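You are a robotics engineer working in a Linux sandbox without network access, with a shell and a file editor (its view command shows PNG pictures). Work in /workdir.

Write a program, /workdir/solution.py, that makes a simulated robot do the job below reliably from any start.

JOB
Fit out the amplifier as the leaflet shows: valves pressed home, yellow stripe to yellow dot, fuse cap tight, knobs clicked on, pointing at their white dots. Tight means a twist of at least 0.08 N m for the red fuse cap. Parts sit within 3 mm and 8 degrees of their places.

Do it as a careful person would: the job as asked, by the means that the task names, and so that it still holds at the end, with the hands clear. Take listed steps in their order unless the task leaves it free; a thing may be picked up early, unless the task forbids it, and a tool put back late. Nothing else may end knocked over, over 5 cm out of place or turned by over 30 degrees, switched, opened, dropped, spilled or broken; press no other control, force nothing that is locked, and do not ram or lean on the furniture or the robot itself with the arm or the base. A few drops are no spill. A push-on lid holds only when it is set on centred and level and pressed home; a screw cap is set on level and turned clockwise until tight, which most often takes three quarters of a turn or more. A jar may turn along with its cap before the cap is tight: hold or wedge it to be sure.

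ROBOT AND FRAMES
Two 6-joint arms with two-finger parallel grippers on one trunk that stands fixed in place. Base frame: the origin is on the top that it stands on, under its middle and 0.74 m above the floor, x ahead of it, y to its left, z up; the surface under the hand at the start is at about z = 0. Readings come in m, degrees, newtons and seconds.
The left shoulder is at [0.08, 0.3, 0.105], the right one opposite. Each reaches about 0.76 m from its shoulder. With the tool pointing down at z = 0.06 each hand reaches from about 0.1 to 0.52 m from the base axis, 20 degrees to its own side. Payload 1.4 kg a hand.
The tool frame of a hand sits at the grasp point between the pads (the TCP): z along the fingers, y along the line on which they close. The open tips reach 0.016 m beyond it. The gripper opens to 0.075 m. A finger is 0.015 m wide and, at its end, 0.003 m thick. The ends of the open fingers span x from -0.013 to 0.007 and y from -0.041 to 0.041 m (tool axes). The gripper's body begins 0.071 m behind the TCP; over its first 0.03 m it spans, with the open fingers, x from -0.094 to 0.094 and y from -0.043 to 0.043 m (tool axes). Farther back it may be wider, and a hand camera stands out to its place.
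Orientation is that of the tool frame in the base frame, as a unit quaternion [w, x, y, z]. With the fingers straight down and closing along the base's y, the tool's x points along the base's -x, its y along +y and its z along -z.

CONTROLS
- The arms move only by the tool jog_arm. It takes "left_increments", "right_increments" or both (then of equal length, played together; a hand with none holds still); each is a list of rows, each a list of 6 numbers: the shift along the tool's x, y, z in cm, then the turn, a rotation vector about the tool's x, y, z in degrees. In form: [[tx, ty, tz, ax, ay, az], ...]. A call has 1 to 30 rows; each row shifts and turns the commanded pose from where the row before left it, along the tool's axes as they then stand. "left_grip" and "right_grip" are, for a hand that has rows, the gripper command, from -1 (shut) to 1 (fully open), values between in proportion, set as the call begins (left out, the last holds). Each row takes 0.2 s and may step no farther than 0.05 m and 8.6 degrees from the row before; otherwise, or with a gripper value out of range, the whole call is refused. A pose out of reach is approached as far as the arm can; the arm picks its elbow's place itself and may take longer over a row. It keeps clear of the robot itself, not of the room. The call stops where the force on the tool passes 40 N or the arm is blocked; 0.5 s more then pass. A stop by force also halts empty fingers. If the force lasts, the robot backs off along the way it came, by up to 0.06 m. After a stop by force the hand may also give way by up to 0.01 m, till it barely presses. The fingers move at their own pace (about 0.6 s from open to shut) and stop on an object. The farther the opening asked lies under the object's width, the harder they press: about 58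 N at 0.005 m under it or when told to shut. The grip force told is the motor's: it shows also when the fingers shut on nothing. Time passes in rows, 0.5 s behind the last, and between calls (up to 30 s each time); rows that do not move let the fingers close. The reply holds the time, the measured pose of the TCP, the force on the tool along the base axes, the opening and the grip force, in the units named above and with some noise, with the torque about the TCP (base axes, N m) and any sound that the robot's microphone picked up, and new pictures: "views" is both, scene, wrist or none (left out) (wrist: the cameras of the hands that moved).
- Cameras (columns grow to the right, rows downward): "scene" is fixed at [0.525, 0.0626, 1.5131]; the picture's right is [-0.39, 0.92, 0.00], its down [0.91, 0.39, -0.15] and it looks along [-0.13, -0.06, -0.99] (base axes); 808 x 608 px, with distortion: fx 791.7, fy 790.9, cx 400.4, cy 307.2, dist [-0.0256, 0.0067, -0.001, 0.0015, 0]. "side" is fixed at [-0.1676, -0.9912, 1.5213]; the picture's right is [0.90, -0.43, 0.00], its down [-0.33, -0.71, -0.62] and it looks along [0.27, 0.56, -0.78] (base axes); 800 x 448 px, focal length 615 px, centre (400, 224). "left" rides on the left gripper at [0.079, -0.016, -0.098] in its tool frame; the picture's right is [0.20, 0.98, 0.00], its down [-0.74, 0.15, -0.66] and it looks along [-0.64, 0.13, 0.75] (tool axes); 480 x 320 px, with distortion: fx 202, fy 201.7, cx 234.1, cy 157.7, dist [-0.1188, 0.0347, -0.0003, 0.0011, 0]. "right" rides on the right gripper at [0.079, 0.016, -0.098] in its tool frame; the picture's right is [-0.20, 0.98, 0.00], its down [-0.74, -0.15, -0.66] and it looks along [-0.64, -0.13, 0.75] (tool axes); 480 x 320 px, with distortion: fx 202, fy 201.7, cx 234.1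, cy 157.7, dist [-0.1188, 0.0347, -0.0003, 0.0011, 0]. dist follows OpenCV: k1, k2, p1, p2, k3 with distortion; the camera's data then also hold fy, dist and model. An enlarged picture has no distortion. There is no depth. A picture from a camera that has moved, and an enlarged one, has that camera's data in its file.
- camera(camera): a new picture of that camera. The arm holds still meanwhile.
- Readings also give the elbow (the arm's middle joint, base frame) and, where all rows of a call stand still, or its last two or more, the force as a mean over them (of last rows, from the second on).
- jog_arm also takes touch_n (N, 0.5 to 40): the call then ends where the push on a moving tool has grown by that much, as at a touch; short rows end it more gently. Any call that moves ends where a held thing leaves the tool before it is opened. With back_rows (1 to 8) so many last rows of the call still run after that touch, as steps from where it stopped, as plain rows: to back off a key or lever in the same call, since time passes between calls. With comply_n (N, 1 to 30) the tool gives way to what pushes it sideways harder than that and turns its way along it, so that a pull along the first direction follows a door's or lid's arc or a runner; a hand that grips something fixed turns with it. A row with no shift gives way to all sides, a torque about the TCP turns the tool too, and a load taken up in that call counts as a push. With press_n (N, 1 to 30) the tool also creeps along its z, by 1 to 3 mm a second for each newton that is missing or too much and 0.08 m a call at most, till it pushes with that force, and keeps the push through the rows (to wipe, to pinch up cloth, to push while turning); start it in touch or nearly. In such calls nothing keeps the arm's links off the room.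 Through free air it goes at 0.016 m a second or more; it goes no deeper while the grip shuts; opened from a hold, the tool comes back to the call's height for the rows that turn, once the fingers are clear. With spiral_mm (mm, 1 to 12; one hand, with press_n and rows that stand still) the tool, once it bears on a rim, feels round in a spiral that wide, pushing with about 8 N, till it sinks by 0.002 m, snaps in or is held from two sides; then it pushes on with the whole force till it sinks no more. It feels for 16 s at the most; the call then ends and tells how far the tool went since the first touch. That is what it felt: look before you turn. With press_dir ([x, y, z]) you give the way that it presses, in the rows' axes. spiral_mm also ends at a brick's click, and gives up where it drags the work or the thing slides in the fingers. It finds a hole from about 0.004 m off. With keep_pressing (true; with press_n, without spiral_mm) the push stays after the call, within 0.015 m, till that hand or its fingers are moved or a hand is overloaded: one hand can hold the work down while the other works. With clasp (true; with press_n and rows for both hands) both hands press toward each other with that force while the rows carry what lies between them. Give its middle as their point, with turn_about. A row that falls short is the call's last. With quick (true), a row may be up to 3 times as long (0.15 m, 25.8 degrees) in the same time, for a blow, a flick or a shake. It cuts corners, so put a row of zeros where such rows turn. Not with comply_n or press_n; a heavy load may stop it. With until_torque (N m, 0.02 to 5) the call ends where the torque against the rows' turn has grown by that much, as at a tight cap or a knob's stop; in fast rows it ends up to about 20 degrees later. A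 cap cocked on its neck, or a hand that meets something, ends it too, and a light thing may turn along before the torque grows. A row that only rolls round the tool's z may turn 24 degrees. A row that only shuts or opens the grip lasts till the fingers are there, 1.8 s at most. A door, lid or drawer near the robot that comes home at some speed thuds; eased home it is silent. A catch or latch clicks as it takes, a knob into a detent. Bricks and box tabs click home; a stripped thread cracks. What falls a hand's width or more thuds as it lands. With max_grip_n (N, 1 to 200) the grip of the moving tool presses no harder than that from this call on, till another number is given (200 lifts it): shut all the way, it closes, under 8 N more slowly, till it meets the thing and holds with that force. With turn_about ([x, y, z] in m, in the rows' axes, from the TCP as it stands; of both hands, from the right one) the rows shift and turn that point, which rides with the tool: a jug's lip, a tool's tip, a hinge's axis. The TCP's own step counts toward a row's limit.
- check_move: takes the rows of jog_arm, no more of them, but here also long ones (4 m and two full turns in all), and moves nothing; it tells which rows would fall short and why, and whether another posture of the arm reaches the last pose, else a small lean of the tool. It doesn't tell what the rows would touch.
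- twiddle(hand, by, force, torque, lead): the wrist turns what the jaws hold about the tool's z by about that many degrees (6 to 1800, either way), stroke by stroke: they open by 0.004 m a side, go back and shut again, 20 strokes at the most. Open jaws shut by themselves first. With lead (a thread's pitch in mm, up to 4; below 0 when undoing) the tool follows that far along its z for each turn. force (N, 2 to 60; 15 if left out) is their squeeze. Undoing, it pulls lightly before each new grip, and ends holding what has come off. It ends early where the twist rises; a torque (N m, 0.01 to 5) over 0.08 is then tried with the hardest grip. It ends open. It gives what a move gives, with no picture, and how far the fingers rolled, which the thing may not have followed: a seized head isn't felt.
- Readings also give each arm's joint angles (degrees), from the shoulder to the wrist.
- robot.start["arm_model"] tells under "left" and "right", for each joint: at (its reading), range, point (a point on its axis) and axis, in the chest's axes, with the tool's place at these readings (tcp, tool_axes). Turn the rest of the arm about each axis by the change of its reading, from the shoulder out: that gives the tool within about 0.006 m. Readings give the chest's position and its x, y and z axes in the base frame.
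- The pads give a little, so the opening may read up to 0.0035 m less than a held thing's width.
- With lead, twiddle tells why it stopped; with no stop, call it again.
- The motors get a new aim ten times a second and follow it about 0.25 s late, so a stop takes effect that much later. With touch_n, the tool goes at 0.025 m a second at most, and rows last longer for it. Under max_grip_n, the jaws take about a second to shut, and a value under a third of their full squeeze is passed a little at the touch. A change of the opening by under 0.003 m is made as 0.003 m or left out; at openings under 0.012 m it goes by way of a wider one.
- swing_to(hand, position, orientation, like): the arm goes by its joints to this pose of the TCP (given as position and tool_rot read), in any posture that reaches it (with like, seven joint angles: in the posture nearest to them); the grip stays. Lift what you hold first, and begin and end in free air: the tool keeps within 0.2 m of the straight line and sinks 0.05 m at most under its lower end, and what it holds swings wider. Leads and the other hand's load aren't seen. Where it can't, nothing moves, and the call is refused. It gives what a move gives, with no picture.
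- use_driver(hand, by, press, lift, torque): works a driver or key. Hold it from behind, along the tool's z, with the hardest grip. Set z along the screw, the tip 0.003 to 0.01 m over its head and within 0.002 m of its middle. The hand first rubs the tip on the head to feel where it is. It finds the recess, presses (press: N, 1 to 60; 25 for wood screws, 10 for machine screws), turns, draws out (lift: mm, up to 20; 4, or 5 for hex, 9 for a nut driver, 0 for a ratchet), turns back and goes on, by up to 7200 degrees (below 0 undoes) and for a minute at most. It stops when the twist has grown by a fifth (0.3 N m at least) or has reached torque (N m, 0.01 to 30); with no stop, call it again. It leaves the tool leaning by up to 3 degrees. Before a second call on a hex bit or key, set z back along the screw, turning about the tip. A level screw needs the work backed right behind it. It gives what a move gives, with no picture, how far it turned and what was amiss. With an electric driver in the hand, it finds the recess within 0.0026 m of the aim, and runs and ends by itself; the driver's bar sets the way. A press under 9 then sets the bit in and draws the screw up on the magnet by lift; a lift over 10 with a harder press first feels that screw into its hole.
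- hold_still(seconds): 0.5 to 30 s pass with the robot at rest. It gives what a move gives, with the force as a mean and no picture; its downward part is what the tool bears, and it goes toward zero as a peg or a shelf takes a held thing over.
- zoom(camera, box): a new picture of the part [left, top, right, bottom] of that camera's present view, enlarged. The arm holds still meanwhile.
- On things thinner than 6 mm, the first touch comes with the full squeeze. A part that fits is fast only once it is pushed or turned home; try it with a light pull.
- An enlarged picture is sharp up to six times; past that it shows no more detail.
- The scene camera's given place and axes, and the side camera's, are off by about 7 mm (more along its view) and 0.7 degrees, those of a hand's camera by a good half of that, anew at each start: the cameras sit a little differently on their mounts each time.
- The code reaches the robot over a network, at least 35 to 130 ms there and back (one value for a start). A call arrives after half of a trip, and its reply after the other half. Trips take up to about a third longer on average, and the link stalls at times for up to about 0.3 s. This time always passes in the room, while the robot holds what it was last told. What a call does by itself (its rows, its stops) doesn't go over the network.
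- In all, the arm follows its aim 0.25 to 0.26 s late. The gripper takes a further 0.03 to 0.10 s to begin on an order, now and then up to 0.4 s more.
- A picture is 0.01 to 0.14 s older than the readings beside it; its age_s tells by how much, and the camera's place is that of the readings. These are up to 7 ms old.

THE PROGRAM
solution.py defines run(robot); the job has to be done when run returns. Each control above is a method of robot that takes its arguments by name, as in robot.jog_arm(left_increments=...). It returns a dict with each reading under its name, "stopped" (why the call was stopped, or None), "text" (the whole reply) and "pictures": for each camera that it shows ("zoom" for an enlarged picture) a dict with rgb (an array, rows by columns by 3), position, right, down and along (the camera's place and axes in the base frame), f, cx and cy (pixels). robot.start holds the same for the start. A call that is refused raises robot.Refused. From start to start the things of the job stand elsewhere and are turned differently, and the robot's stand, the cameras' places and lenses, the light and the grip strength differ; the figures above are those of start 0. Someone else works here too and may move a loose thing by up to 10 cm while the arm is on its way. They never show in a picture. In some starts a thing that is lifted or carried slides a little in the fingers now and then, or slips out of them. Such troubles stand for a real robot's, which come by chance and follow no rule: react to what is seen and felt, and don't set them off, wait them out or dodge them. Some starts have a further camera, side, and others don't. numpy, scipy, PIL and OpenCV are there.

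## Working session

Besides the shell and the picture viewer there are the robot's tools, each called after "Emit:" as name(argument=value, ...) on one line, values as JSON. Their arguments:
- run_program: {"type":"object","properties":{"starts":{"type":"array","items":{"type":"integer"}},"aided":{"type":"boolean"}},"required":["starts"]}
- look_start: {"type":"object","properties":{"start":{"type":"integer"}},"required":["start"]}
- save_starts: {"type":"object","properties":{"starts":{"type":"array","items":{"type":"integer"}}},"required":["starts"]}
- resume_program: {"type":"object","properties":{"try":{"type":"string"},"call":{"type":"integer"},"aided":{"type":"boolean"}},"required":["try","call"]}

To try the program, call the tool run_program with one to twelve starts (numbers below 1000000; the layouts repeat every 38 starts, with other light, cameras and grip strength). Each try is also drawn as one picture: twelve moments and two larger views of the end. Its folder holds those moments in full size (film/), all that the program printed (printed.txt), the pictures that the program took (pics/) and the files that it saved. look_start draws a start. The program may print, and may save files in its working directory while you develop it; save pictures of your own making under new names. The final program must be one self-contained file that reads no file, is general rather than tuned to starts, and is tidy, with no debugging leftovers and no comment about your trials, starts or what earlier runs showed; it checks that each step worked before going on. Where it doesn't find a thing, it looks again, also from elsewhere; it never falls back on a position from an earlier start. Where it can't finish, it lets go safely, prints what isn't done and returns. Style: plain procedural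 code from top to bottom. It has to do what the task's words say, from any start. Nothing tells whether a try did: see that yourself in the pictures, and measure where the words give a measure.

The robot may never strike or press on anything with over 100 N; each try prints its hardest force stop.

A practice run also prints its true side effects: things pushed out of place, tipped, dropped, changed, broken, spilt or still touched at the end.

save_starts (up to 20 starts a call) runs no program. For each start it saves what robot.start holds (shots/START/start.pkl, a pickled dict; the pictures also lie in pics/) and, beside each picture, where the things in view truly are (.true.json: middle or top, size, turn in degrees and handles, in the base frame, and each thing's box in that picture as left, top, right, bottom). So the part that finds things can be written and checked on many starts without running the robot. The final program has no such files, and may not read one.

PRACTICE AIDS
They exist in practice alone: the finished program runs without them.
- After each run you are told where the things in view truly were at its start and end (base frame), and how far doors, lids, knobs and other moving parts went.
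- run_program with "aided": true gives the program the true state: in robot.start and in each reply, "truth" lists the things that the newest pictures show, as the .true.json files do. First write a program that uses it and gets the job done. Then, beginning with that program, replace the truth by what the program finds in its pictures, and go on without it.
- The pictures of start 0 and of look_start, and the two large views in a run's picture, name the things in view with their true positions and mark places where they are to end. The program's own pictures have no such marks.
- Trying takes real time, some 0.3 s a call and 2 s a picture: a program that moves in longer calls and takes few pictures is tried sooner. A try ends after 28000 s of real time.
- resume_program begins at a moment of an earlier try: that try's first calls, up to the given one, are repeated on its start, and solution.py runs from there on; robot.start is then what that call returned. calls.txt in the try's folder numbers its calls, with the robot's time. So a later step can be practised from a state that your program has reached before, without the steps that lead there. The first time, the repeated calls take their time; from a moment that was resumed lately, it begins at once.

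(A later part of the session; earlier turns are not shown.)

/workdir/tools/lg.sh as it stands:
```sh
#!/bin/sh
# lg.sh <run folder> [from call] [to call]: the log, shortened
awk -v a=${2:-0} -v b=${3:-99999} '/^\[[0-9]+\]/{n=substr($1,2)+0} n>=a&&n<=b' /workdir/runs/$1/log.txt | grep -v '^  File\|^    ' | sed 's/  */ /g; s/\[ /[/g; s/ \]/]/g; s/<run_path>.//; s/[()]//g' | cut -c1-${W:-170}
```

Emit:
run_program(starts=[76,77,78,79,80,81,82,83,84,85,86,87], aided=true)

```text
start 76: the program ran to its end; ended at 1787 s after 1101 calls; force stops 1, the hardest at 40 N; side effects: none; picture: runs/045_start76/film.png
truly, at the start (base frame, m): amplifier chassis middle [0.406, 0.035, 0.052], turned -90.0 degrees; screening can middle [0.338, -0.37, 0.04], turned -59.0 degrees; screening can middle [0.409, -0.247, 0.04], turned -169.0 degrees; cartridge fuse middle [0.335, -0.277, 0.02], turned -96.0 degrees; tall valve middle [0.28, 0.439, 0.015], turned -173.0 degrees; tall valve middle [0.36, 0.269, 0.057], turned -90.0 degrees; tall valve middle [0.513, 0.287, 0.015], turned -21.0 degrees; tall valve middle [0.449, 0.411, 0.015], turned -91.0 degrees; fat valve middle [0.612, 0.208, 0.023], turned 152.0 degrees; short valve middle [0.165, 0.198, 0.016], turned -12.0 degrees; short valve middle [0.341, -0.217, 0.041], turned -96.0 degrees; red fuse cap middle [0.238, -0.312, 0.013], turned -86.0 degrees; cream knob middle [0.251, -0.034, 0.009], turned -177.0 degrees; cream knob middle [0.206, -0.143, 0.009], turned -41.0 degrees; cream knob middle [0.202, -0.194, 0.009], turned 161.0 degrees; large valve block middle [0.36, 0.302, 0.009], turned -90.0 degrees
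truly, at the end (base frame, m): amplifier chassis middle [0.406, 0.035, 0.052], turned -90.0 degrees; screening can middle [0.348, 0.158, 0.092], turned 0.0 degrees; screening can middle [0.348, 0.096, 0.092], turned -150.0 degrees; tall valve middle [0.412, 0.043, 0.105], turned -87.0 degrees; tall valve middle [0.412, 0.159, 0.105], turned -89.0 degrees; tall valve middle [0.413, -0.015, 0.105], turned -90.0 degrees; tall valve middle [0.412, 0.101, 0.105], turned -90.0 degrees; fat valve middle [0.412, -0.083, 0.11], turned -91.0 degrees; short valve middle [0.348, 0.095, 0.089], turned -89.0 degrees; short valve middle [0.348, 0.159, 0.089], turned -89.0 degrees; red fuse cap middle [0.349, 0.039, 0.076], turned 40.0 degrees; cream knob middle [0.349, -0.009, 0.065], turned -90.0 degrees; cream knob middle [0.349, -0.05, 0.065], turned -90.0 degrees; cream knob middle [0.349, -0.091, 0.065], turned -90.0 degrees; brass thumb nut middle [0.212, 0.72, 0.008], turned -90.0 degrees

start 77: the program ran to its end; ended at 2774 s after 1722 calls; force stops 0; side effects: none; picture: runs/045_start77/film.png
truly, at the start (base frame, m): amplifier chassis middle [0.323, 0.189, 0.052], turned -88.0 degrees; screening can middle [0.086, 0.132, 0.04], turned 103.0 degrees; screening can middle [0.174, -0.167, 0.04], turned -112.0 degrees; cartridge fuse middle [0.409, -0.103, 0.02], turned -90.0 degrees; tall valve middle [0.193, 0.558, 0.015], turned -120.0 degrees; tall valve middle [0.31, 0.419, 0.057], turned -90.0 degrees; tall valve middle [0.274, 0.562, 0.015], turned 15.0 degrees; tall valve middle [0.346, 0.599, 0.015], turned -121.0 degrees; fat valve middle [0.38, 0.419, 0.062], turned -90.0 degrees; short valve middle [0.08, 0.468, 0.016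], turned -49.0 degrees; short valve middle [0.354, -0.055, 0.018], turned 177.0 degrees; red fuse cap middle [0.272, -0.112, 0.013], turned 165.0 degrees; cream knob middle [0.251, -0.02, 0.009], turned 161.0 degrees; cream knob middle [0.074, 0.064, 0.009], turned 150.0 degrees; cream knob middle [0.131, -0.113, 0.009], turned -83.0 degrees; large valve block middle [0.31, 0.452, 0.009], turned -90.0 degrees
truly, at the end (base frame, m): amplifier chassis middle [0.323, 0.189, 0.052], turned -88.0 degrees; screening can middle [0.263, 0.312, 0.092], turned -91.0 degrees; screening can middle [0.265, 0.248, 0.092], turned -6.0 degrees; cartridge fuse middle [0.267, 0.192, 0.068], turned 78.0 degrees; tall valve middle [0.33, 0.256, 0.105], turned -88.0 degrees; tall valve middle [0.327, 0.314, 0.105], turned -90.0 degrees; tall valve middle [0.329, 0.198, 0.105], turned -86.0 degrees; tall valve middle [0.332, 0.14, 0.105], turned -89.0 degrees; fat valve middle [0.334, 0.072, 0.11], turned -88.0 degrees; short valve middle [0.264, 0.248, 0.089], turned -88.0 degrees; short valve middle [0.263, 0.312, 0.089], turned -89.0 degrees; red fuse cap middle [0.266, 0.192, 0.076], turned -9.0 degrees; cream knob middle [0.269, 0.103, 0.065], turned -90.0 degrees; cream knob middle [0.27, 0.062, 0.065], turned -89.0 degrees; cream knob middle [0.267, 0.144, 0.065], turned -88.0 degrees; large valve block middle [0.31, 0.452, 0.009], turned -90.0 degrees

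start 78: the program ran to its end; ended at 1808 s after 972 calls; force stops 0; side effects: none; picture: runs/045_start78/film.png
truly, at the start (base frame, m): amplifier chassis middle [0.335, -0.01, 0.052], turned -90.0 degrees; screening can middle [0.24, -0.397, 0.04], turned 126.0 degrees; screening can middle [0.371, -0.415, 0.04], turned 8.0 degrees; cartridge fuse middle [0.355, -0.295, 0.02], turned -87.0 degrees; tall valve middle [0.345, 0.408, 0.015], turned 69.0 degrees; tall valve middle [0.274, 0.218, 0.057], turned -90.0 degrees; tall valve middle [0.274, 0.284, 0.057], turned -90.0 degrees; tall valve middle [0.468, 0.332, 0.015], turned -48.0 degrees; fat valve middle [0.545, 0.14, 0.023], turned 49.0 degrees; short valve middle [0.204, 0.218, 0.041], turned -90.0 degrees; short valve middle [0.431, -0.252, 0.016], turned 143.0 degrees; red fuse cap middle [0.175, -0.302, 0.013], turned -67.0 degrees; cream knob middle [0.189, -0.235, 0.009], turned -132.0 degrees; cream knob middle [0.153, -0.096, 0.009], turned -48.0 degrees; cream knob middle [0.277, -0.24, 0.009], turned -165.0 degrees; small valve block middle [0.353, -0.262, 0.009], turned -87.0 degrees
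truly, at the end (base frame, m): amplifier chassis middle [0.335, -0.01, 0.052], turned -90.0 degrees; screening can middle [0.24, -0.397, 0.04], turned 126.0 degrees; screening can middle [0.371, -0.415, 0.04], turned 8.0 degrees; cartridge fuse middle [0.364, -0.301, 0.02], turned -100.0 degrees; tall valve middle [0.341, -0.002, 0.105], turned -90.0 degrees; tall valve middle [0.342, 0.114, 0.105], turned -89.0 degrees; tall valve middle [0.342, 0.056, 0.105], turned -89.0 degrees; tall valve middle [0.341, -0.06, 0.105], turned -89.0 degrees; fat valve middle [0.343, -0.128, 0.111], turned -91.0 degrees; short valve middle [0.278, 0.114, 0.089], turned -89.0 degrees; short valve middle [0.431, -0.252, 0.016], turned 143.0 degrees; red fuse cap middle [0.175, -0.302, 0.013], turned -67.0 degrees; cream knob middle [0.189, -0.235, 0.009], turned -132.0 degrees; cream knob middle [0.153, -0.096, 0.009], turned -48.0 degrees; cream knob middle [0.277, -0.24, 0.009], turned -165.0 degrees; large valve block middle [0.274, 0.251, 0.009], turned -90.0 degrees
GAVE UP no short valve can be reached

start 79: the program ran to its end; ended at 1709 s after 1084 calls; force stops 0; side effects: none; picture: runs/045_start79/film.png
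truly, at the start (base frame, m): amplifier chassis middle [0.29, 0.023, 0.052], turned 6.0 degrees; screening can middle [0.351, -0.24, 0.04], turned -87.0 degrees; screening can middle [0.175, -0.302, 0.04], turned 28.0 degrees; cartridge fuse middle [0.421, -0.327, 0.02], turned -99.0 degrees; tall valve middle [0.212, 0.362, 0.015], turned -125.0 degrees; tall valve middle [0.347, 0.204, 0.057], turned -92.0 degrees; tall valve middle [0.349, 0.367, 0.015], turned -73.0 degrees; tall valve middle [0.493, 0.374, 0.015], turned -76.0 degrees; fat valve middle [0.588, 0.23, 0.023], turned -3.0 degrees; short valve middle [0.278, 0.207, 0.041], turned -92.0 degrees; short valve middle [0.393, -0.159, 0.016], turned -180.0 degrees; red fuse cap middle [0.357, -0.323, 0.013], turned -102.0 degrees; cream knob middle [0.294, -0.247, 0.009], turned -74.0 degrees; cream knob middle [0.168, -0.187, 0.009], turned 169.0 degrees; cream knob middle [0.229, -0.236, 0.009], turned -81.0 degrees; small valve block middle [0.426, -0.295, 0.009], turned -99.0 degrees
truly, at the end (base frame, m): amplifier chassis middle [0.29, 0.023, 0.052], turned 6.0 degrees; screening can middle [0.236, -0.039, 0.092], turned -20.0 degrees; screening can middle [0.174, -0.047, 0.092], turned 30.0 degrees; tall valve middle [0.339, 0.036, 0.105], turned 7.0 degrees; tall valve middle [0.166, 0.017, 0.105], turned 6.0 degrees; tall valve middle [0.224, 0.024, 0.105], turned 6.0 degrees; tall valve middle [0.281, 0.03, 0.105], turned 6.0 degrees; fat valve middle [0.407, 0.044, 0.11], turned 6.0 degrees; short valve middle [0.173, -0.047, 0.089], turned 7.0 degrees; short valve middle [0.237, -0.04, 0.089], turned 7.0 degrees; red fuse cap middle [0.292, -0.034, 0.076], turned -155.0 degrees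; cream knob middle [0.34, -0.028, 0.065], turned 7.0 degrees; cream knob middle [0.422, -0.019, 0.065], turned 6.0 degrees; cream knob middle [0.381, -0.024, 0.065], turned 7.0 degrees; brass thumb nut middle [0.212, 0.67, 0.008], turned -90.0 degrees

start 80: the program ran to its end; ended at 1669 s after 958 calls; force stops 0; side effects: none; picture: runs/045_start80/film.png
truly, at the start (base frame, m): amplifier chassis middle [0.315, 0.093, 0.052], turned -178.0 degrees; screening can middle [0.044, -0.13, 0.04], turned 103.0 degrees; screening can middle [0.233, -0.295, 0.04], turned 110.0 degrees; cartridge fuse middle [0.38, -0.182, 0.02], turned -117.0 degrees; tall valve middle [0.307, 0.468, 0.015], turned 7.0 degrees; tall valve middle [0.36, 0.319, 0.057], turned -90.0 degrees; tall valve middle [0.36, 0.385, 0.057], turned -90.0 degrees; tall valve middle [0.423, 0.466, 0.015], turned -121.0 degrees; fat valve middle [0.541, 0.398, 0.023], turned 140.0 degrees; short valve middle [0.239, 0.332, 0.016], turned 153.0 degrees; short valve middle [0.492, -0.205, 0.016], turned -47.0 degrees; red fuse cap middle [0.301, -0.209, 0.013], turned 0.0 degrees; cream knob middle [0.237, -0.06, 0.009], turned -71.0 degrees; cream knob middle [0.157, -0.107, 0.009], turned -29.0 degrees; cream knob middle [0.218, -0.211, 0.009], turned 149.0 degrees; large valve block middle [0.36, 0.352, 0.009], turned -90.0 degrees
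truly, at the end (base frame, m): amplifier chassis middle [0.315, 0.093, 0.052], turned -178.0 degrees; screening can middle [0.437, 0.153, 0.092], turned -154.0 degrees; screening can middle [0.374, 0.152, 0.092], turned 97.0 degrees; tall valve middle [0.266, 0.084, 0.105], turned -177.0 degrees; tall valve middle [0.44, 0.089, 0.105], turned -177.0 degrees; tall valve middle [0.382, 0.087, 0.105], turned -178.0 degrees; tall valve middle [0.324, 0.085, 0.105], turned -178.0 degrees; fat valve middle [0.198, 0.081, 0.111], turned -179.0 degrees; short valve middle [0.374, 0.152, 0.089], turned -178.0 degrees; short valve middle [0.438, 0.154, 0.089], turned -179.0 degrees; red fuse cap middle [0.318, 0.15, 0.076], turned 71.0 degrees; cream knob middle [0.229, 0.147, 0.065], turned -178.0 degrees; cream knob middle [0.27, 0.148, 0.065], turned -178.0 degrees; cream knob middle [0.188, 0.146, 0.065], turned 180.0 degrees; brass thumb nut middle [0.212, 0.77, 0.008], turned -90.0 degrees

start 81: the program ran to its end; ended at 1729 s after 1040 calls; force stops 1, the hardest at 40 N; side effects: none; picture: runs/045_start81/film.png
truly, at the start (base frame, m): amplifier chassis middle [0.385, 0.14, 0.052], turned -90.0 degrees; screening can middle [0.196, 0.129, 0.04], turned 9.0 degrees; screening can middle [0.277, -0.238, 0.04], turned 83.0 degrees; cartridge fuse middle [0.408, -0.201, 0.02], turned -70.0 degrees; tall valve middle [0.184, 0.526, 0.015], turned -177.0 degrees; tall valve middle [0.349, 0.361, 0.057], turned -87.0 degrees; tall valve middle [0.449, 0.537, 0.015], turned 60.0 degrees; tall valve middle [0.569, 0.297, 0.015], turned 156.0 degrees; fat valve middle [0.419, 0.364, 0.062], turned -87.0 degrees; short valve middle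 [0.279, 0.358, 0.041], turned -87.0 degrees; short valve middle [0.426, -0.117, 0.016], turned 59.0 degrees; red fuse cap middle [0.24, -0.133, 0.013], turned -145.0 degrees; cream knob middle [0.202, -0.001, 0.009], turned -88.0 degrees; cream knob middle [0.156, -0.067, 0.009], turned -7.0 degrees; cream knob middle [0.102, -0.035, 0.009], turned -111.0 degrees; large valve block middle [0.348, 0.394, 0.009], turned -87.0 degrees
truly, at the end (base frame, m): amplifier chassis middle [0.385, 0.14, 0.052], turned -90.0 degrees; screening can middle [0.327, 0.264, 0.092], turned -6.0 degrees; screening can middle [0.328, 0.2, 0.092], turned -128.0 degrees; cartridge fuse middle [0.328, 0.144, 0.068], turned 22.0 degrees; tall valve middle [0.392, 0.206, 0.105], turned -89.0 degrees; tall valve middle [0.392, 0.264, 0.105], turned -90.0 degrees; tall valve middle [0.392, 0.148, 0.105], turned -92.0 degrees; tall valve middle [0.393, 0.09, 0.105], turned -90.0 degrees; fat valve middle [0.392, 0.022, 0.111], turned -90.0 degrees; short valve middle [0.328, 0.264, 0.089], turned -90.0 degrees; short valve middle [0.328, 0.2, 0.089], turned -91.0 degrees; red fuse cap middle [0.328, 0.144, 0.076], turned -105.0 degrees; cream knob middle [0.328, 0.055, 0.065], turned -90.0 degrees; cream knob middle [0.328, 0.096, 0.065], turned -90.0 degrees; cream knob middle [0.328, 0.014, 0.065], turned -90.0 degrees

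start 82: the program ran to its end; ended at 1774 s after 1039 calls; force stops 0; side effects: none; picture: runs/045_start82/film.png
truly, at the start (base frame, m): amplifier chassis middle [0.385, -0.06, 0.052], turned -90.0 degrees; screening can middle [0.403, -0.465, 0.04], turned -57.0 degrees; screening can middle [0.162, -0.136, 0.04], turned -124.0 degrees; cartridge fuse middle [0.408, -0.375, 0.02], turned -67.0 degrees; tall valve middle [0.229, 0.31, 0.015], turned 74.0 degrees; tall valve middle [0.295, 0.158, 0.057], turned -84.0 degrees; tall valve middle [0.44, 0.335, 0.015], turned -168.0 degrees; tall valve middle [0.463, 0.248, 0.015], turned 88.0 degrees; fat valve middle [0.629, 0.087, 0.023], turned 19.0 degrees; short valve middle [0.225, 0.15, 0.041], turned -84.0 degrees; short valve middle [0.482, -0.292, 0.016], turned -41.0 degrees; red fuse cap middle [0.312, -0.43, 0.013], turned -45.0 degrees; cream knob middle [0.222, -0.189, 0.009], turned -96.0 degrees; cream knob middle [0.296, -0.295, 0.009], turned -152.0 degrees; cream knob middle [0.162, -0.292, 0.009], turned 138.0 degrees; small valve block middle [0.395, -0.345, 0.009], turned -67.0 degrees
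truly, at the end (base frame, m): amplifier chassis middle [0.385, -0.06, 0.052], turned -90.0 degrees; screening can middle [0.328, 0.001, 0.092], turned -37.0 degrees; screening can middle [0.328, 0.063, 0.092], turned -14.0 degrees; tall valve middle [0.392, -0.11, 0.105], turned -89.0 degrees; tall valve middle [0.392, 0.064, 0.105], turned -92.0 degrees; tall valve middle [0.392, -0.052, 0.105], turned -93.0 degrees; tall valve middle [0.392, 0.006, 0.105], turned -89.0 degrees; fat valve middle [0.393, -0.178, 0.111], turned -90.0 degrees; short valve middle [0.328, 0.064, 0.089], turned -88.0 degrees; short valve middle [0.328, 0.0, 0.089], turned -89.0 degrees; red fuse cap middle [0.328, -0.056, 0.076], turned 45.0 degrees; cream knob middle [0.328, -0.145, 0.065], turned -90.0 degrees; cream knob middle [0.328, -0.104, 0.065], turned -91.0 degrees; cream knob middle [0.328, -0.186, 0.065], turned -90.0 degrees; brass thumb nut middle [0.212, 0.62, 0.008], turned -90.0 degrees; key stop rail middle [0.21, 0.79, 0.007], turned -90.0 degrees

start 83: the program ran to its end; ended at 2069 s after 1215 calls; force stops 1, the hardest at 40 N; side effects: none; picture: runs/045_start83/film.png
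truly, at the start (base frame, m): amplifier chassis middle [0.291, -0.135, 0.052], turned -2.0 degrees; screening can middle [0.348, -0.463, 0.04], turned 128.0 degrees; screening can middle [0.101, -0.453, 0.04], turned -148.0 degrees; cartridge fuse middle [0.452, -0.45, 0.02], turned -76.0 degrees; tall valve middle [0.313, 0.293, 0.015], turned -79.0 degrees; tall valve middle [0.372, 0.046, 0.057], turned -94.0 degrees; tall valve middle [0.395, 0.212, 0.015], turned -18.0 degrees; tall valve middle [0.461, 0.232, 0.016], turned -95.0 degrees; fat valve middle [0.441, 0.041, 0.062], turned -94.0 degrees; short valve middle [0.17, 0.087, 0.016], turned 168.0 degrees; short valve middle [0.414, -0.332, 0.016], turned 133.0 degrees; red fuse cap middle [0.256, -0.427, 0.013], turned 118.0 degrees; cream knob middle [0.241, -0.328, 0.009], turned 30.0 degrees; cream knob middle [0.18, -0.314, 0.009], turned 162.0 degrees; cream knob middle [0.314, -0.524, 0.009], turned 114.0 degrees; white f key middle [0.39, 0.316, 0.011], turned -90.0 degrees
truly, at the end (base frame, m): amplifier chassis middle [0.291, -0.134, 0.052], turned -2.0 degrees; screening can middle [0.165, -0.188, 0.092], turned 166.0 degrees; screening can middle [0.228, -0.189, 0.092], turned -101.0 degrees; tall valve middle [0.225, -0.125, 0.105], turned -2.0 degrees; tall valve middle [0.167, -0.123, 0.105], turned -3.0 degrees; tall valve middle [0.341, -0.13, 0.105], turned -1.0 degrees; tall valve middle [0.283, -0.127, 0.105], turned -3.0 degrees; fat valve middle [0.409, -0.132, 0.11], turned -3.0 degrees; short valve middle [0.165, -0.188, 0.089], turned -2.0 degrees; short valve middle [0.229, -0.19, 0.089], turned -2.0 degrees; red fuse cap middle [0.285, -0.191, 0.076], turned 131.0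 degrees; cream knob middle [0.374, -0.194, 0.065], turned -1.0 degrees; cream knob middle [0.415, -0.196, 0.065], turned -2.0 degrees; cream knob middle [0.333, -0.193, 0.065], turned -1.0 degrees; brass thumb nut middle [0.212, 0.52, 0.008], turned -90.0 degrees; key stop rail middle [0.21, 0.69, 0.007], turned -90.0 degrees

start 84: the program ran to its end; ended at 1729 s after 1064 calls; force stops 0; side effects: none; picture: runs/045_start84/film.png
truly, at the start (base frame, m): amplifier chassis middle [0.385, -0.06, 0.052], turned -90.0 degrees; screening can middle [0.364, -0.479, 0.04], turned 9.0 degrees; screening can middle [0.362, -0.315, 0.04], turned -52.0 degrees; cartridge fuse middle [0.459, -0.352, 0.02], turned -72.0 degrees; tall valve middle [0.287, 0.326, 0.015], turned -26.0 degrees; tall valve middle [0.333, 0.161, 0.057], turned -87.0 degrees; tall valve middle [0.358, 0.289, 0.015], turned 63.0 degrees; tall valve middle [0.574, 0.264, 0.015], turned 19.0 degrees; fat valve middle [0.581, 0.06, 0.023], turned -63.0 degrees; short valve middle [0.263, 0.157, 0.041], turned -87.0 degrees; short valve middle [0.441, -0.295, 0.041], turned -72.0 degrees; red fuse cap middle [0.258, -0.291, 0.013], turned 69.0 degrees; cream knob middle [0.236, -0.151, 0.009], turned -70.0 degrees; cream knob middle [0.174, -0.253, 0.009], turned -112.0 degrees; cream knob middle [0.328, -0.374, 0.009], turned -70.0 degrees; small valve block middle [0.449, -0.321, 0.009], turned -72.0 degrees
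truly, at the end (base frame, m): amplifier chassis middle [0.385, -0.06, 0.052], turned -90.0 degrees; screening can middle [0.328, 0.0, 0.092], turned -1.0 degrees; screening can middle [0.328, 0.064, 0.092], turned -48.0 degrees; tall valve middle [0.393, -0.052, 0.105], turned -91.0 degrees; tall valve middle [0.392, 0.064, 0.105], turned -89.0 degrees; tall valve middle [0.392, 0.006, 0.105], turned -89.0 degrees; tall valve middle [0.392, -0.11, 0.105], turned -89.0 degrees; fat valve middle [0.392, -0.178, 0.111], turned -90.0 degrees; short valve middle [0.328, 0.064, 0.089], turned -89.0 degrees; short valve middle [0.328, 0.0, 0.089], turned -90.0 degrees; red fuse cap middle [0.328, -0.056, 0.076], turned 114.0 degrees; cream knob middle [0.328, -0.145, 0.065], turned -91.0 degrees; cream knob middle [0.328, -0.186, 0.065], turned -90.0 degrees; cream knob middle [0.328, -0.104, 0.065], turned -89.0 degrees; brass thumb nut middle [0.212, 0.62, 0.008], turned -90.0 degrees

start 85: the program ran to its end; ended at 1906 s after 1186 calls; force stops 0; side effects: none; picture: runs/045_start85/film.png
truly, at the start (base frame, m): amplifier chassis middle [0.394, 0.03, 0.052], turned -91.0 degrees; screening can middle [0.391, -0.199, 0.04], turned -141.0 degrees; screening can middle [0.238, 0.028, 0.04], turned -9.0 degrees; cartridge fuse middle [0.493, -0.277, 0.02], turned -78.0 degrees; tall valve middle [0.281, 0.428, 0.015], turned 73.0 degrees; tall valve middle [0.362, 0.215, 0.047], turned 72.0 degrees; tall valve middle [0.356, 0.411, 0.015], turned 164.0 degrees; tall valve middle [0.456, 0.417, 0.015], turned 58.0 degrees; fat valve middle [0.508, 0.321, 0.023], turned 88.0 degrees; short valve middle [0.2, 0.324, 0.016], turned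 92.0 degrees; short valve middle [0.48, -0.218, 0.041], turned -78.0 degrees; red fuse cap middle [0.318, -0.195, 0.013], turned 0.0 degrees; cream knob middle [0.242, -0.154, 0.009], turned -38.0 degrees; cream knob middle [0.147, -0.037, 0.009], turned 6.0 degrees; cream knob middle [0.221, -0.242, 0.009], turned -48.0 degrees; large valve block middle [0.36, 0.302, 0.009], turned -90.0 degrees
truly, at the end (base frame, m): amplifier chassis middle [0.394, 0.03, 0.052], turned -91.0 degrees; screening can middle [0.34, 0.155, 0.092], turned -177.0 degrees; screening can middle [0.338, 0.091, 0.092], turned 65.0 degrees; tall valve middle [0.401, 0.038, 0.105], turned -92.0 degrees; tall valve middle [0.405, 0.154, 0.105], turned -90.0 degrees; tall valve middle [0.403, 0.096, 0.105], turned -90.0 degrees; tall valve middle [0.4, -0.02, 0.105], turned -93.0 degrees; fat valve middle [0.398, -0.088, 0.111], turned -92.0 degrees; short valve middle [0.338, 0.091, 0.089], turned -90.0 degrees; short valve middle [0.34, 0.155, 0.089], turned -93.0 degrees; red fuse cap middle [0.337, 0.035, 0.076], turned 89.0 degrees; cream knob middle [0.334, -0.095, 0.065], turned -92.0 degrees; cream knob middle [0.336, -0.013, 0.065], turned -91.0 degrees; cream knob middle [0.335, -0.054, 0.065], turned -91.0 degrees; brass thumb nut middle [0.212, 0.72, 0.008], turned -90.0 degrees

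start 86: the program ran to its end; ended at 2704 s after 1481 calls; force stops 0; side effects: none; picture: runs/045_start86/film.png
truly, at the start (base frame, m): amplifier chassis middle [0.349, 0.066, 0.052], turned 1.0 degrees; screening can middle [0.297, -0.27, 0.04], turned -94.0 degrees; screening can middle [0.24, -0.183, 0.04], turned 88.0 degrees; cartridge fuse middle [0.442, -0.207, 0.02], turned -97.0 degrees; tall valve middle [0.208, 0.449, 0.016], turned 114.0 degrees; tall valve middle [0.374, 0.237, 0.015], turned -5.0 degrees; tall valve middle [0.346, 0.514, 0.015], turned 23.0 degrees; tall valve middle [0.604, 0.359, 0.015], turned 68.0 degrees; fat valve middle [0.543, 0.235, 0.023], turned -135.0 degrees; short valve middle [0.125, 0.311, 0.016], turned 8.0 degrees; short valve middle [0.449, -0.147, 0.041], turned -97.0 degrees; red fuse cap middle [0.336, -0.175, 0.013], turned -31.0 degrees; cream knob middle [0.258, -0.11, 0.009], turned -68.0 degrees; cream knob middle [0.122, -0.04, 0.009], turned 165.0 degrees; cream knob middle [0.098, -0.126, 0.009], turned -85.0 degrees; small valve block middle [0.446, -0.174, 0.009], turned -97.0 degrees
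truly, at the end (base frame, m): amplifier chassis middle [0.349, 0.066, 0.052], turned 1.0 degrees; screening can middle [0.29, 0.009, 0.092], turned -63.0 degrees; screening can middle [0.226, 0.007, 0.092], turned 79.0 degrees; tall valve middle [0.225, 0.071, 0.105], turned 2.0 degrees; tall valve middle [0.341, 0.073, 0.105], turned 1.0 degrees; tall valve middle [0.399, 0.075, 0.105], turned 1.0 degrees; tall valve middle [0.283, 0.072, 0.105], turned 4.0 degrees; fat valve middle [0.467, 0.076, 0.111], turned 1.0 degrees; short valve middle [0.29, 0.008, 0.089], turned 2.0 degrees; short valve middle [0.226, 0.007, 0.089], turned 2.0 degrees; red fuse cap middle [0.346, 0.009, 0.076], turned -105.0 degrees; cream knob middle [0.476, 0.012, 0.065], turned 1.0 degrees; cream knob middle [0.435, 0.011, 0.065], turned 2.0 degrees; cream knob middle [0.394, 0.01, 0.065], turned 1.0 degrees; brass thumb nut middle [0.212, 0.77, 0.008], turned -90.0 degrees; large valve block middle [0.327, 0.381, 0.009], turned -78.0 degrees

start 87: the program ran to its end; ended at 2122 s after 1283 calls; force stops 0; side effects: none; picture: runs/045_start87/film.png
truly, at the start (base frame, m): amplifier chassis middle [0.456, 0.079, 0.052], turned -1.0 degrees; screening can middle [0.225, -0.275, 0.04], turned -175.0 degrees; screening can middle [0.261, -0.086, 0.04], turned -19.0 degrees; cartridge fuse middle [0.422, -0.297, 0.02], turned -82.0 degrees; tall valve middle [0.257, 0.432, 0.015], turned 4.0 degrees; tall valve middle [0.33, 0.266, 0.057], turned -89.0 degrees; tall valve middle [0.416, 0.438, 0.015], turned 127.0 degrees; tall valve middle [0.515, 0.41, 0.015], turned 165.0 degrees; fat valve middle [0.497, 0.27, 0.023], turned 132.0 degrees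; short valve middle [0.26, 0.265, 0.041], turned -89.0 degrees; short valve middle [0.406, -0.109, 0.016], turned 142.0 degrees; red fuse cap middle [0.309, -0.273, 0.013], turned 85.0 degrees; cream knob middle [0.318, -0.152, 0.009], turned -35.0 degrees; cream knob middle [0.33, -0.075, 0.009], turned 80.0 degrees; cream knob middle [0.179, -0.192, 0.009], turned -94.0 degrees; small valve block middle [0.417, -0.265, 0.009], turned -82.0 degrees
truly, at the end (base frame, m): amplifier chassis middle [0.456, 0.079, 0.052], turned -1.0 degrees; screening can middle [0.331, 0.025, 0.092], turned -116.0 degrees; screening can middle [0.396, 0.023, 0.092], turned 39.0 degrees; cartridge fuse middle [0.451, 0.022, 0.068], turned 105.0 degrees; tall valve middle [0.391, 0.087, 0.105], turned -1.0 degrees; tall valve middle [0.333, 0.089, 0.105], turned -1.0 degrees; tall valve middle [0.449, 0.086, 0.105], turned -2.0 degrees; tall valve middle [0.506, 0.084, 0.105], turned 0.0 degrees; fat valve middle [0.574, 0.083, 0.11], turned -1.0 degrees; short valve middle [0.331, 0.024, 0.089], turned 0.0 degrees; short valve middle [0.395, 0.023, 0.089], turned -3.0 degrees; red fuse cap middle [0.451, 0.022, 0.076], turned -81.0 degrees; cream knob middle [0.54, 0.02, 0.065], turned -1.0 degrees; cream knob middle [0.499, 0.021, 0.065], turned -1.0 degrees; cream knob middle [0.581, 0.019, 0.065], turned -1.0 degrees; brass thumb nut middle [0.212, 0.72, 0.008], turned -90.0 degrees
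```

```bash
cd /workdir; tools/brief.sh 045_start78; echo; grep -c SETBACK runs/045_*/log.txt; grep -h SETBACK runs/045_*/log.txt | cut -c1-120
```

```text
 scan:s-la,sh,kn i:ta3.32r i:ta3.58e i:ta2.62u i:ta2.29u i:ca3.28u i:fa4.66u i:kn1.66e i:fu3.26u i:kn1.71e i:sh2.65e i:ca1.60u i:ca1.58u scan:s-la,ta,sh,fu i:ta2.25u i:kn1.67e i:ca1.75u scan:l-la,sh,fu i:ta2.29u i:ta2.30u scan:l-la,fu i:ta2.24u i:ta3.35u i:sh2.28u scan:l-la,ta,sh,fu scan:r-fu i:ta2.29u i:ta1.64e i:sh1.67e scan:l-ta,fu scan:l-fu i:ta1.65e scan:r-fu
382 tall l c0.0 L0e g0/38 t760 r.58 h.72 >z66 g1 h.71 f-0.8 T1 s9 s9 OK.71 dz0.5 sp0.
422 tall l c0.1 L0e g10/38 t825 r.65 h.66 >z66 g9 h.64 f-1.5 T1 s9 s9 OK.68 dz-0.2 sp0.
459 tall l c6.1 L93e g67/52 t885 r.73 h.75 >z18 g67 h.77 b.32 T20
   502 SETBACK the tall valve does not go in scan:s- i:fu2.29u >z18 g66 h.76 b.26 T1 i:ta1.61e
531 tall l c0.2 L0e g10/38 t1049 r.56 h.65 >z66 g10 h.73 f-1.6 T2 s9 s9 OK.62 dz0.3 sp0.
567 tall l c4.8 L91u g45/38 t1117 r.68 h.63 >z18 g44 h.61 b.47 T1 i:ta4.61u
603 tall l c3.2 L0u g0/38 t1175 r.60 h.66 >z18 g1 h.65 b.46 T1 i:ta2.62e
631 tall l c0.3 L0e g10/38 t1222 r.51 h.65 >z66 g10 h.70 f-1.3 T1 s9 k18:3.7 s9 OK.53 dz-0.2 sp0.
672 fat l c9.4 L97u g135/59 t1288 r.59 h.70 >z32.2 L98 g134 h.71 i:fa2.56u
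706 fat l c8.5 L97u g67/60 t1341 r.67 h.61 >z18 g69 h.61 b.14 T1 i:fa4.48u
742 fat r c3.4 L0u g45/57 t1398 r.60 h.64 >z18 g44 h.65 b.22 T20
   800 SETBACK the fat valve does not go in scan:s-fu >z18 g44 h.64 b.23 T20
   840 SETBACK the fat valve does not go in
   845 gone small block 0.36 6.97 | no truth scan:s- i:fu3.29u >z18 g44 h.64 b.63 T1 i:fa1.60e
869 fat r c0.1 L0e g10/56 t1645 r.52 h.57 >z66 g9 h.59 f-0.4 T1 s9 s9 OK.61 dz2.2 sp0.
909 short l c0.1 L0e g0/38 t1704 r.66 h.67 >z66 g0 h.65 f-0.8 T1 s9 s9 OK.69 dz1.6 sp0.
   947 SETBACK no short valve can be reached scan:s-fu
   954 SETBACK no short valve can be reached scan:s-fu
   960 SETBACK no short valve can be reached scan:s-fu
   966 SETBACK no short valve can be reached scan:s-fu
   972 SETBACK no short valve can be reached
   972 GAVE UP no short valve can be reached
   972 END t 1779.10 cpu 375.10 rss 324 {'jog_arm': 608, 1241, 'zoom': 340, 310, 'swing_to': 24, 18}

runs/045_start76/log.txt:0
runs/045_start77/log.txt:0
runs/045_start78/log.txt:8
runs/045_start79/log.txt:1
runs/045_start80/log.txt:0
runs/045_start81/log.txt:0
runs/045_start82/log.txt:0
runs/045_start83/log.txt:4
runs/045_start84/log.txt:0
runs/045_start85/log.txt:1
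runs/045_start86/log.txt:4
runs/045_start87/log.txt:0
[502] SETBACK the tall valve does not go in
[800] SETBACK the fat valve does not go in
[840] SETBACK the fat valve does not go in
[947] SETBACK no short valve can be reached
[954] SETBACK no short valve can be reached
[960] SETBACK no short valve can be reached
[966] SETBACK no short valve can be reached
[972] SETBACK no short valve can be reached
[356] SETBACK something is in the fingers' way, 7 mm off
[330] SETBACK the tall valve does not go in
[362] SETBACK the tall valve is not where it was
[482] SETBACK the tall valve is not where it was
[1102] SETBACK the knob is not in its seat
[542] SETBACK the fat valve is not where it was
[183] SETBACK the tall valve is not where it was
[245] SETBACK the left arm stopped: row 4 (row 4: the arm would meet the robot's body; short by 0.005 m and 1.0 degrees)
[528] SETBACK the tall valve is not where it was
[820] SETBACK the short valve is not where it was
```

View /workdir/runs/045_start78/film.png

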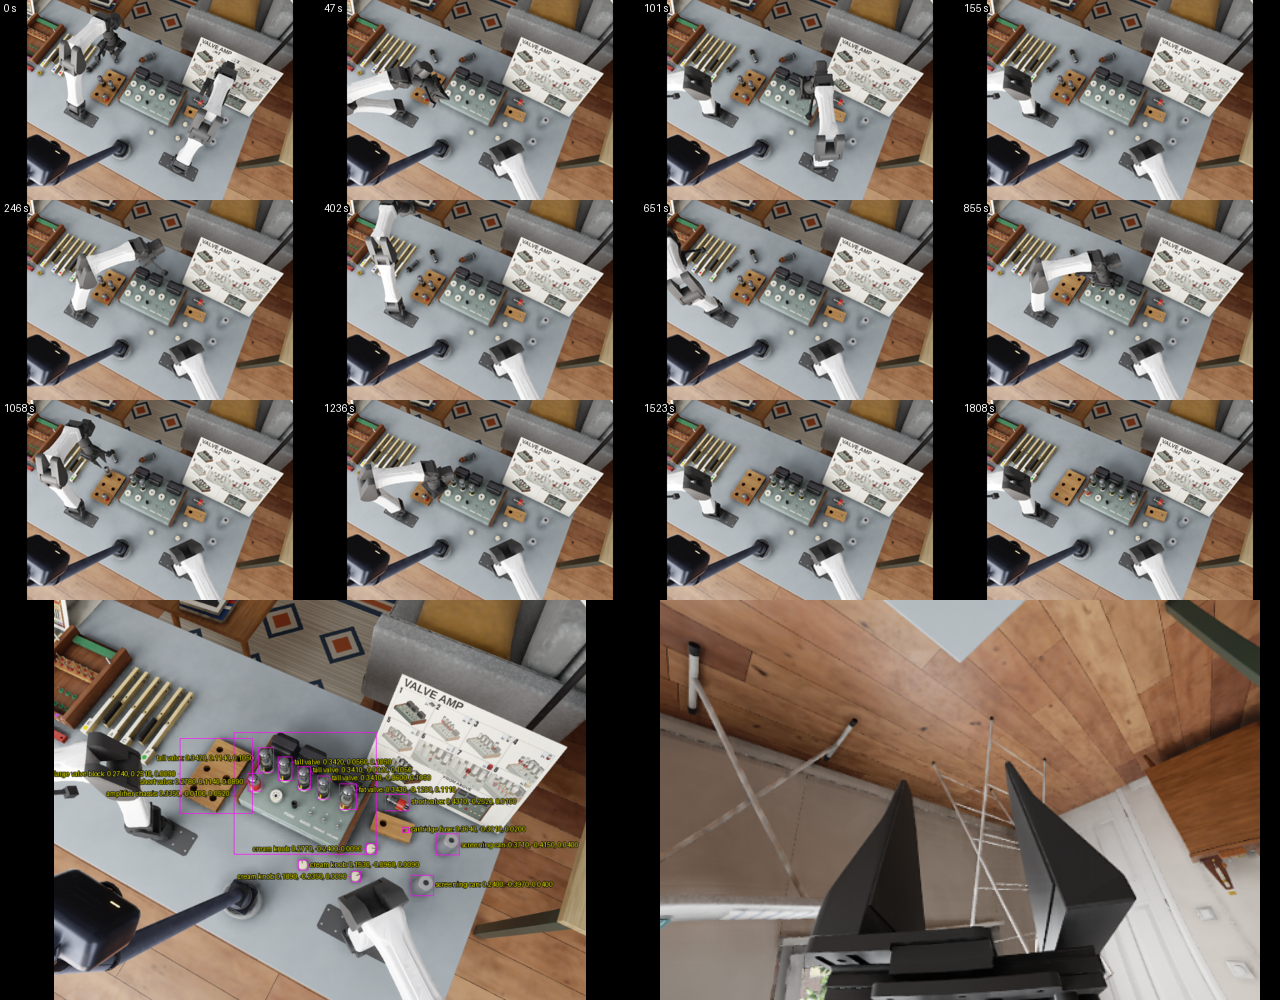

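```bash
cd /workdir; export OMP_NUM_THREADS=1 OPENBLAS_NUM_THREADS=1; W=190 tools/lg.sh 045_start78 0 382 | grep -v resync | head -70; ls runs/045_start78 | tr '\n' ' '
```

```text
[97] RSS 309 before scan
[97] scan scene ca55 ca50 kn65 ta65 ta64 kn64 fa62 sh59 fu47 ca47 ta44 ta43 missing ['large block', 'short', 'knob']
[104] inspect tall 3 [0.32] 0.32 rough 0.83, 0.25, 47 | err [-45.3 110.9 7.] lean 100/92
[111] inspect tall 3 [0.58] 0.58 exact 1.0, 0.35, -5 | err [0.2 1.3 1.5] lean 93/92
[116] inspect tall 2 [0.62] 0.62 unseen 0.29, 0.11, 95 | err [-1. -0.8 1.5] lean 91/92
[120] inspect tall 2 [0.28] 0.29 unseen 0.25, 0.98, 125 | err [12.7 19.7 -37.1] lean 97/0
[128] inspect cap 3 [0.28] 0.28 unseen 0 | err [9.8 538.9 0.] lean 0/0
[140] inspect fat 4 [0.66] 0.66 unseen 0.0, -0.65, 0 | err [-0. -0.3 -0.3] lean 97/98
[143] inspect knob 1 [0.66] 0.66 exact 1.31, 0.53, 43 | err [-1.3 -0.5 -0.] lean 0/0 spin 0
[149] inspect fuse 3 [0.25] 0.26 unseen 0 | err [-13.9 62.4 -0.] lean 0/0
[151] inspect knob 1 [0.71] 0.71 exact 1.46, 0.49, -73 | err [-0.4 0.2 0.] lean 0/0 spin 1
[155] inspect short 2 [0.65] 0.65 exact 0.0, -0.27, 0 | err [-0. 0.5 0.9] lean 95/96
[157] inspect can 1 [0.59] 0.60 unseen 0 | err [-1.1 -1.5 -0.5] lean 0/0
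[160] inspect can 1 [0.58] 0.58 unseen 0 | err [0.2 -1.3 -0.5] lean 0/0
[183] scan scene kn66 ca64 ta45 missing ['large block', 'tall', 'short', 'fuse']
[188] inspect tall 2 [0.22] 0.25 unseen 0.0, -0.97, 0 | err [23.3 12.5 -38.6] lean 99/0
[190] inspect knob 1 [0.67] 0.67 exact 1.37, 0.47, -42 | err [-2.2 0.4 -0.] lean 0/0 spin -1
[193] inspect cap 1 [0.75] 0.75 unseen 0 | err [-2.8 -0.1 -0.] lean 0/0
[205] scan left ta49 ta47 missing ['large block', 'short', 'fuse']
[209] inspect tall 2 [0.25] 0.29 unseen 0.0, 0.92, 177 | err [232.7 -97.3 -2.4] lean 86/92
[213] inspect tall 2 [0.29] 0.30 unseen 0.25, 0.61, 90 | err [0.9 25. -38.5] lean 99/0
[225] scan left ta47 ta47 sh42 missing ['large block', 'fuse']
[229] inspect tall 2 [0.22] 0.24 unseen 0.0, -0.03, -36 | err [278.4 198. -3.3] lean 106/92
[235] inspect tall 3 [0.34] 0.35 unseen 0.25, 0.68, 94 | err [18.2 17.5 -36.2] lean 94/0
[241] inspect short 2 [0.27] 0.28 unseen 0.04, 0.96, 179 | err [6.6 9.5 -22.1] lean 90/0
[248] scan left missing ['large block', 'tall', 'short', 'fuse']
[263] scan right missing ['large block', 'tall', 'short', 'fuse']
[272] scan right missing ['large block', 'tall', 'short', 'fuse']
[282] scan right sh79 ta74 ta64 missing ['fuse']
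[287] inspect tall 2 [0.27] 0.29 unseen 0.33, 0.59, 147 | err [-48.2 251. -8.7] lean 78/92
[289] inspect tall 1 [0.64, 0.35, 0.35] 0.64 exact 1.0, 0.66, 90 | err [-0.8 -0.6 -0.] lean 0/0 spin -1
[291] inspect short 1 [0.33, 0.67, 0.33] 0.67 exact 1.0, 0.51, 90 | err [-0.9 -0.2 -0.5] lean 0/0 spin -0
[299] scan left missing ['tall', 'fuse']
[305] scan right missing ['tall', 'fuse']
[313] scan left missing ['tall', 'fuse']
[320] scan left ta54 missing ['fuse']
[322] inspect tall 1 [0.65, 0.35, 0.33] 0.65 exact 1.0, 0.57, 90 | err [-0.7 -0.6 -0.] lean 0/0 spin -1
[326] scan right missing ['fuse']
[331] scan left missing ['fuse']
[333] scan left missing ['fuse']
[335] scan left missing ['fuse']
[338] scan right missing ['fuse']
[341] scan left missing ['fuse']
[345] scan right missing ['fuse']
[348] scan left missing ['fuse']
[352] scan right missing ['fuse']
[356] scan left missing ['fuse']
[359] scan left missing ['fuse']
[361] scan left missing ['fuse']
[364] scan left missing ['fuse']
[367] scan right missing ['fuse']
[370] scan right missing ['fuse']
[373] scan left missing ['fuse']
[377] scan right missing ['fuse']
[379] scan right missing ['fuse']
[382] scan left missing ['fuse']
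[382] === leg tall left cost 0.0 at [25.9 23.2 6.3] lean 0 exact tilt 0 h 38 open 43 t 760
calls.txt ck_382.pkl ck_399.pkl ck_422.pkl ck_439.pkl ck_459.pkl ck_476.pkl ck_518.pkl ck_528.pkl ck_545.pkl ck_567.pkl ck_586.pkl ck_595.pkl ck_616.pkl ck_627.pkl ck_647.pkl ck_672.pkl ck_690.pkl ck_70.pkl ck_702.pkl ck_721.pkl ck_734.pkl ck_769.pkl ck_808.pkl ck_857.pkl ck_867.pkl ck_884.pkl ck_909.pkl ck_923.pkl ck_947.pkl ck_954.pkl ck_960.pkl ck_966.pkl ck_972.pkl film film.png insp_104.pkl insp_120.pkl insp_128.pkl insp_149.pkl insp_188.pkl insp_209.pkl insp_213.pkl insp_229.pkl insp_235.pkl insp_241.pkl insp_287.pkl insp_518.pkl insp_857.pkl log.txt pics printed.txt scan_205.pkl scan_225.pkl scan_248.pkl scan_263.pkl scan_272.pkl scan_282.pkl scan_299.pkl scan_305.pkl scan_313.pkl scan_320.pkl scan_326.pkl scan_331.pkl scan_333.pkl scan_335.pkl scan_338.pkl scan_341.pkl scan_345.pkl scan_348.pkl scan_352.pkl scan_356.pkl scan_359.pkl scan_361.pkl scan_364.pkl scan_367.pkl scan_370.pkl scan_373.pkl scan_377.pkl scan_379.pkl scan_382.pkl scan_97.pkl solution.py v 
```

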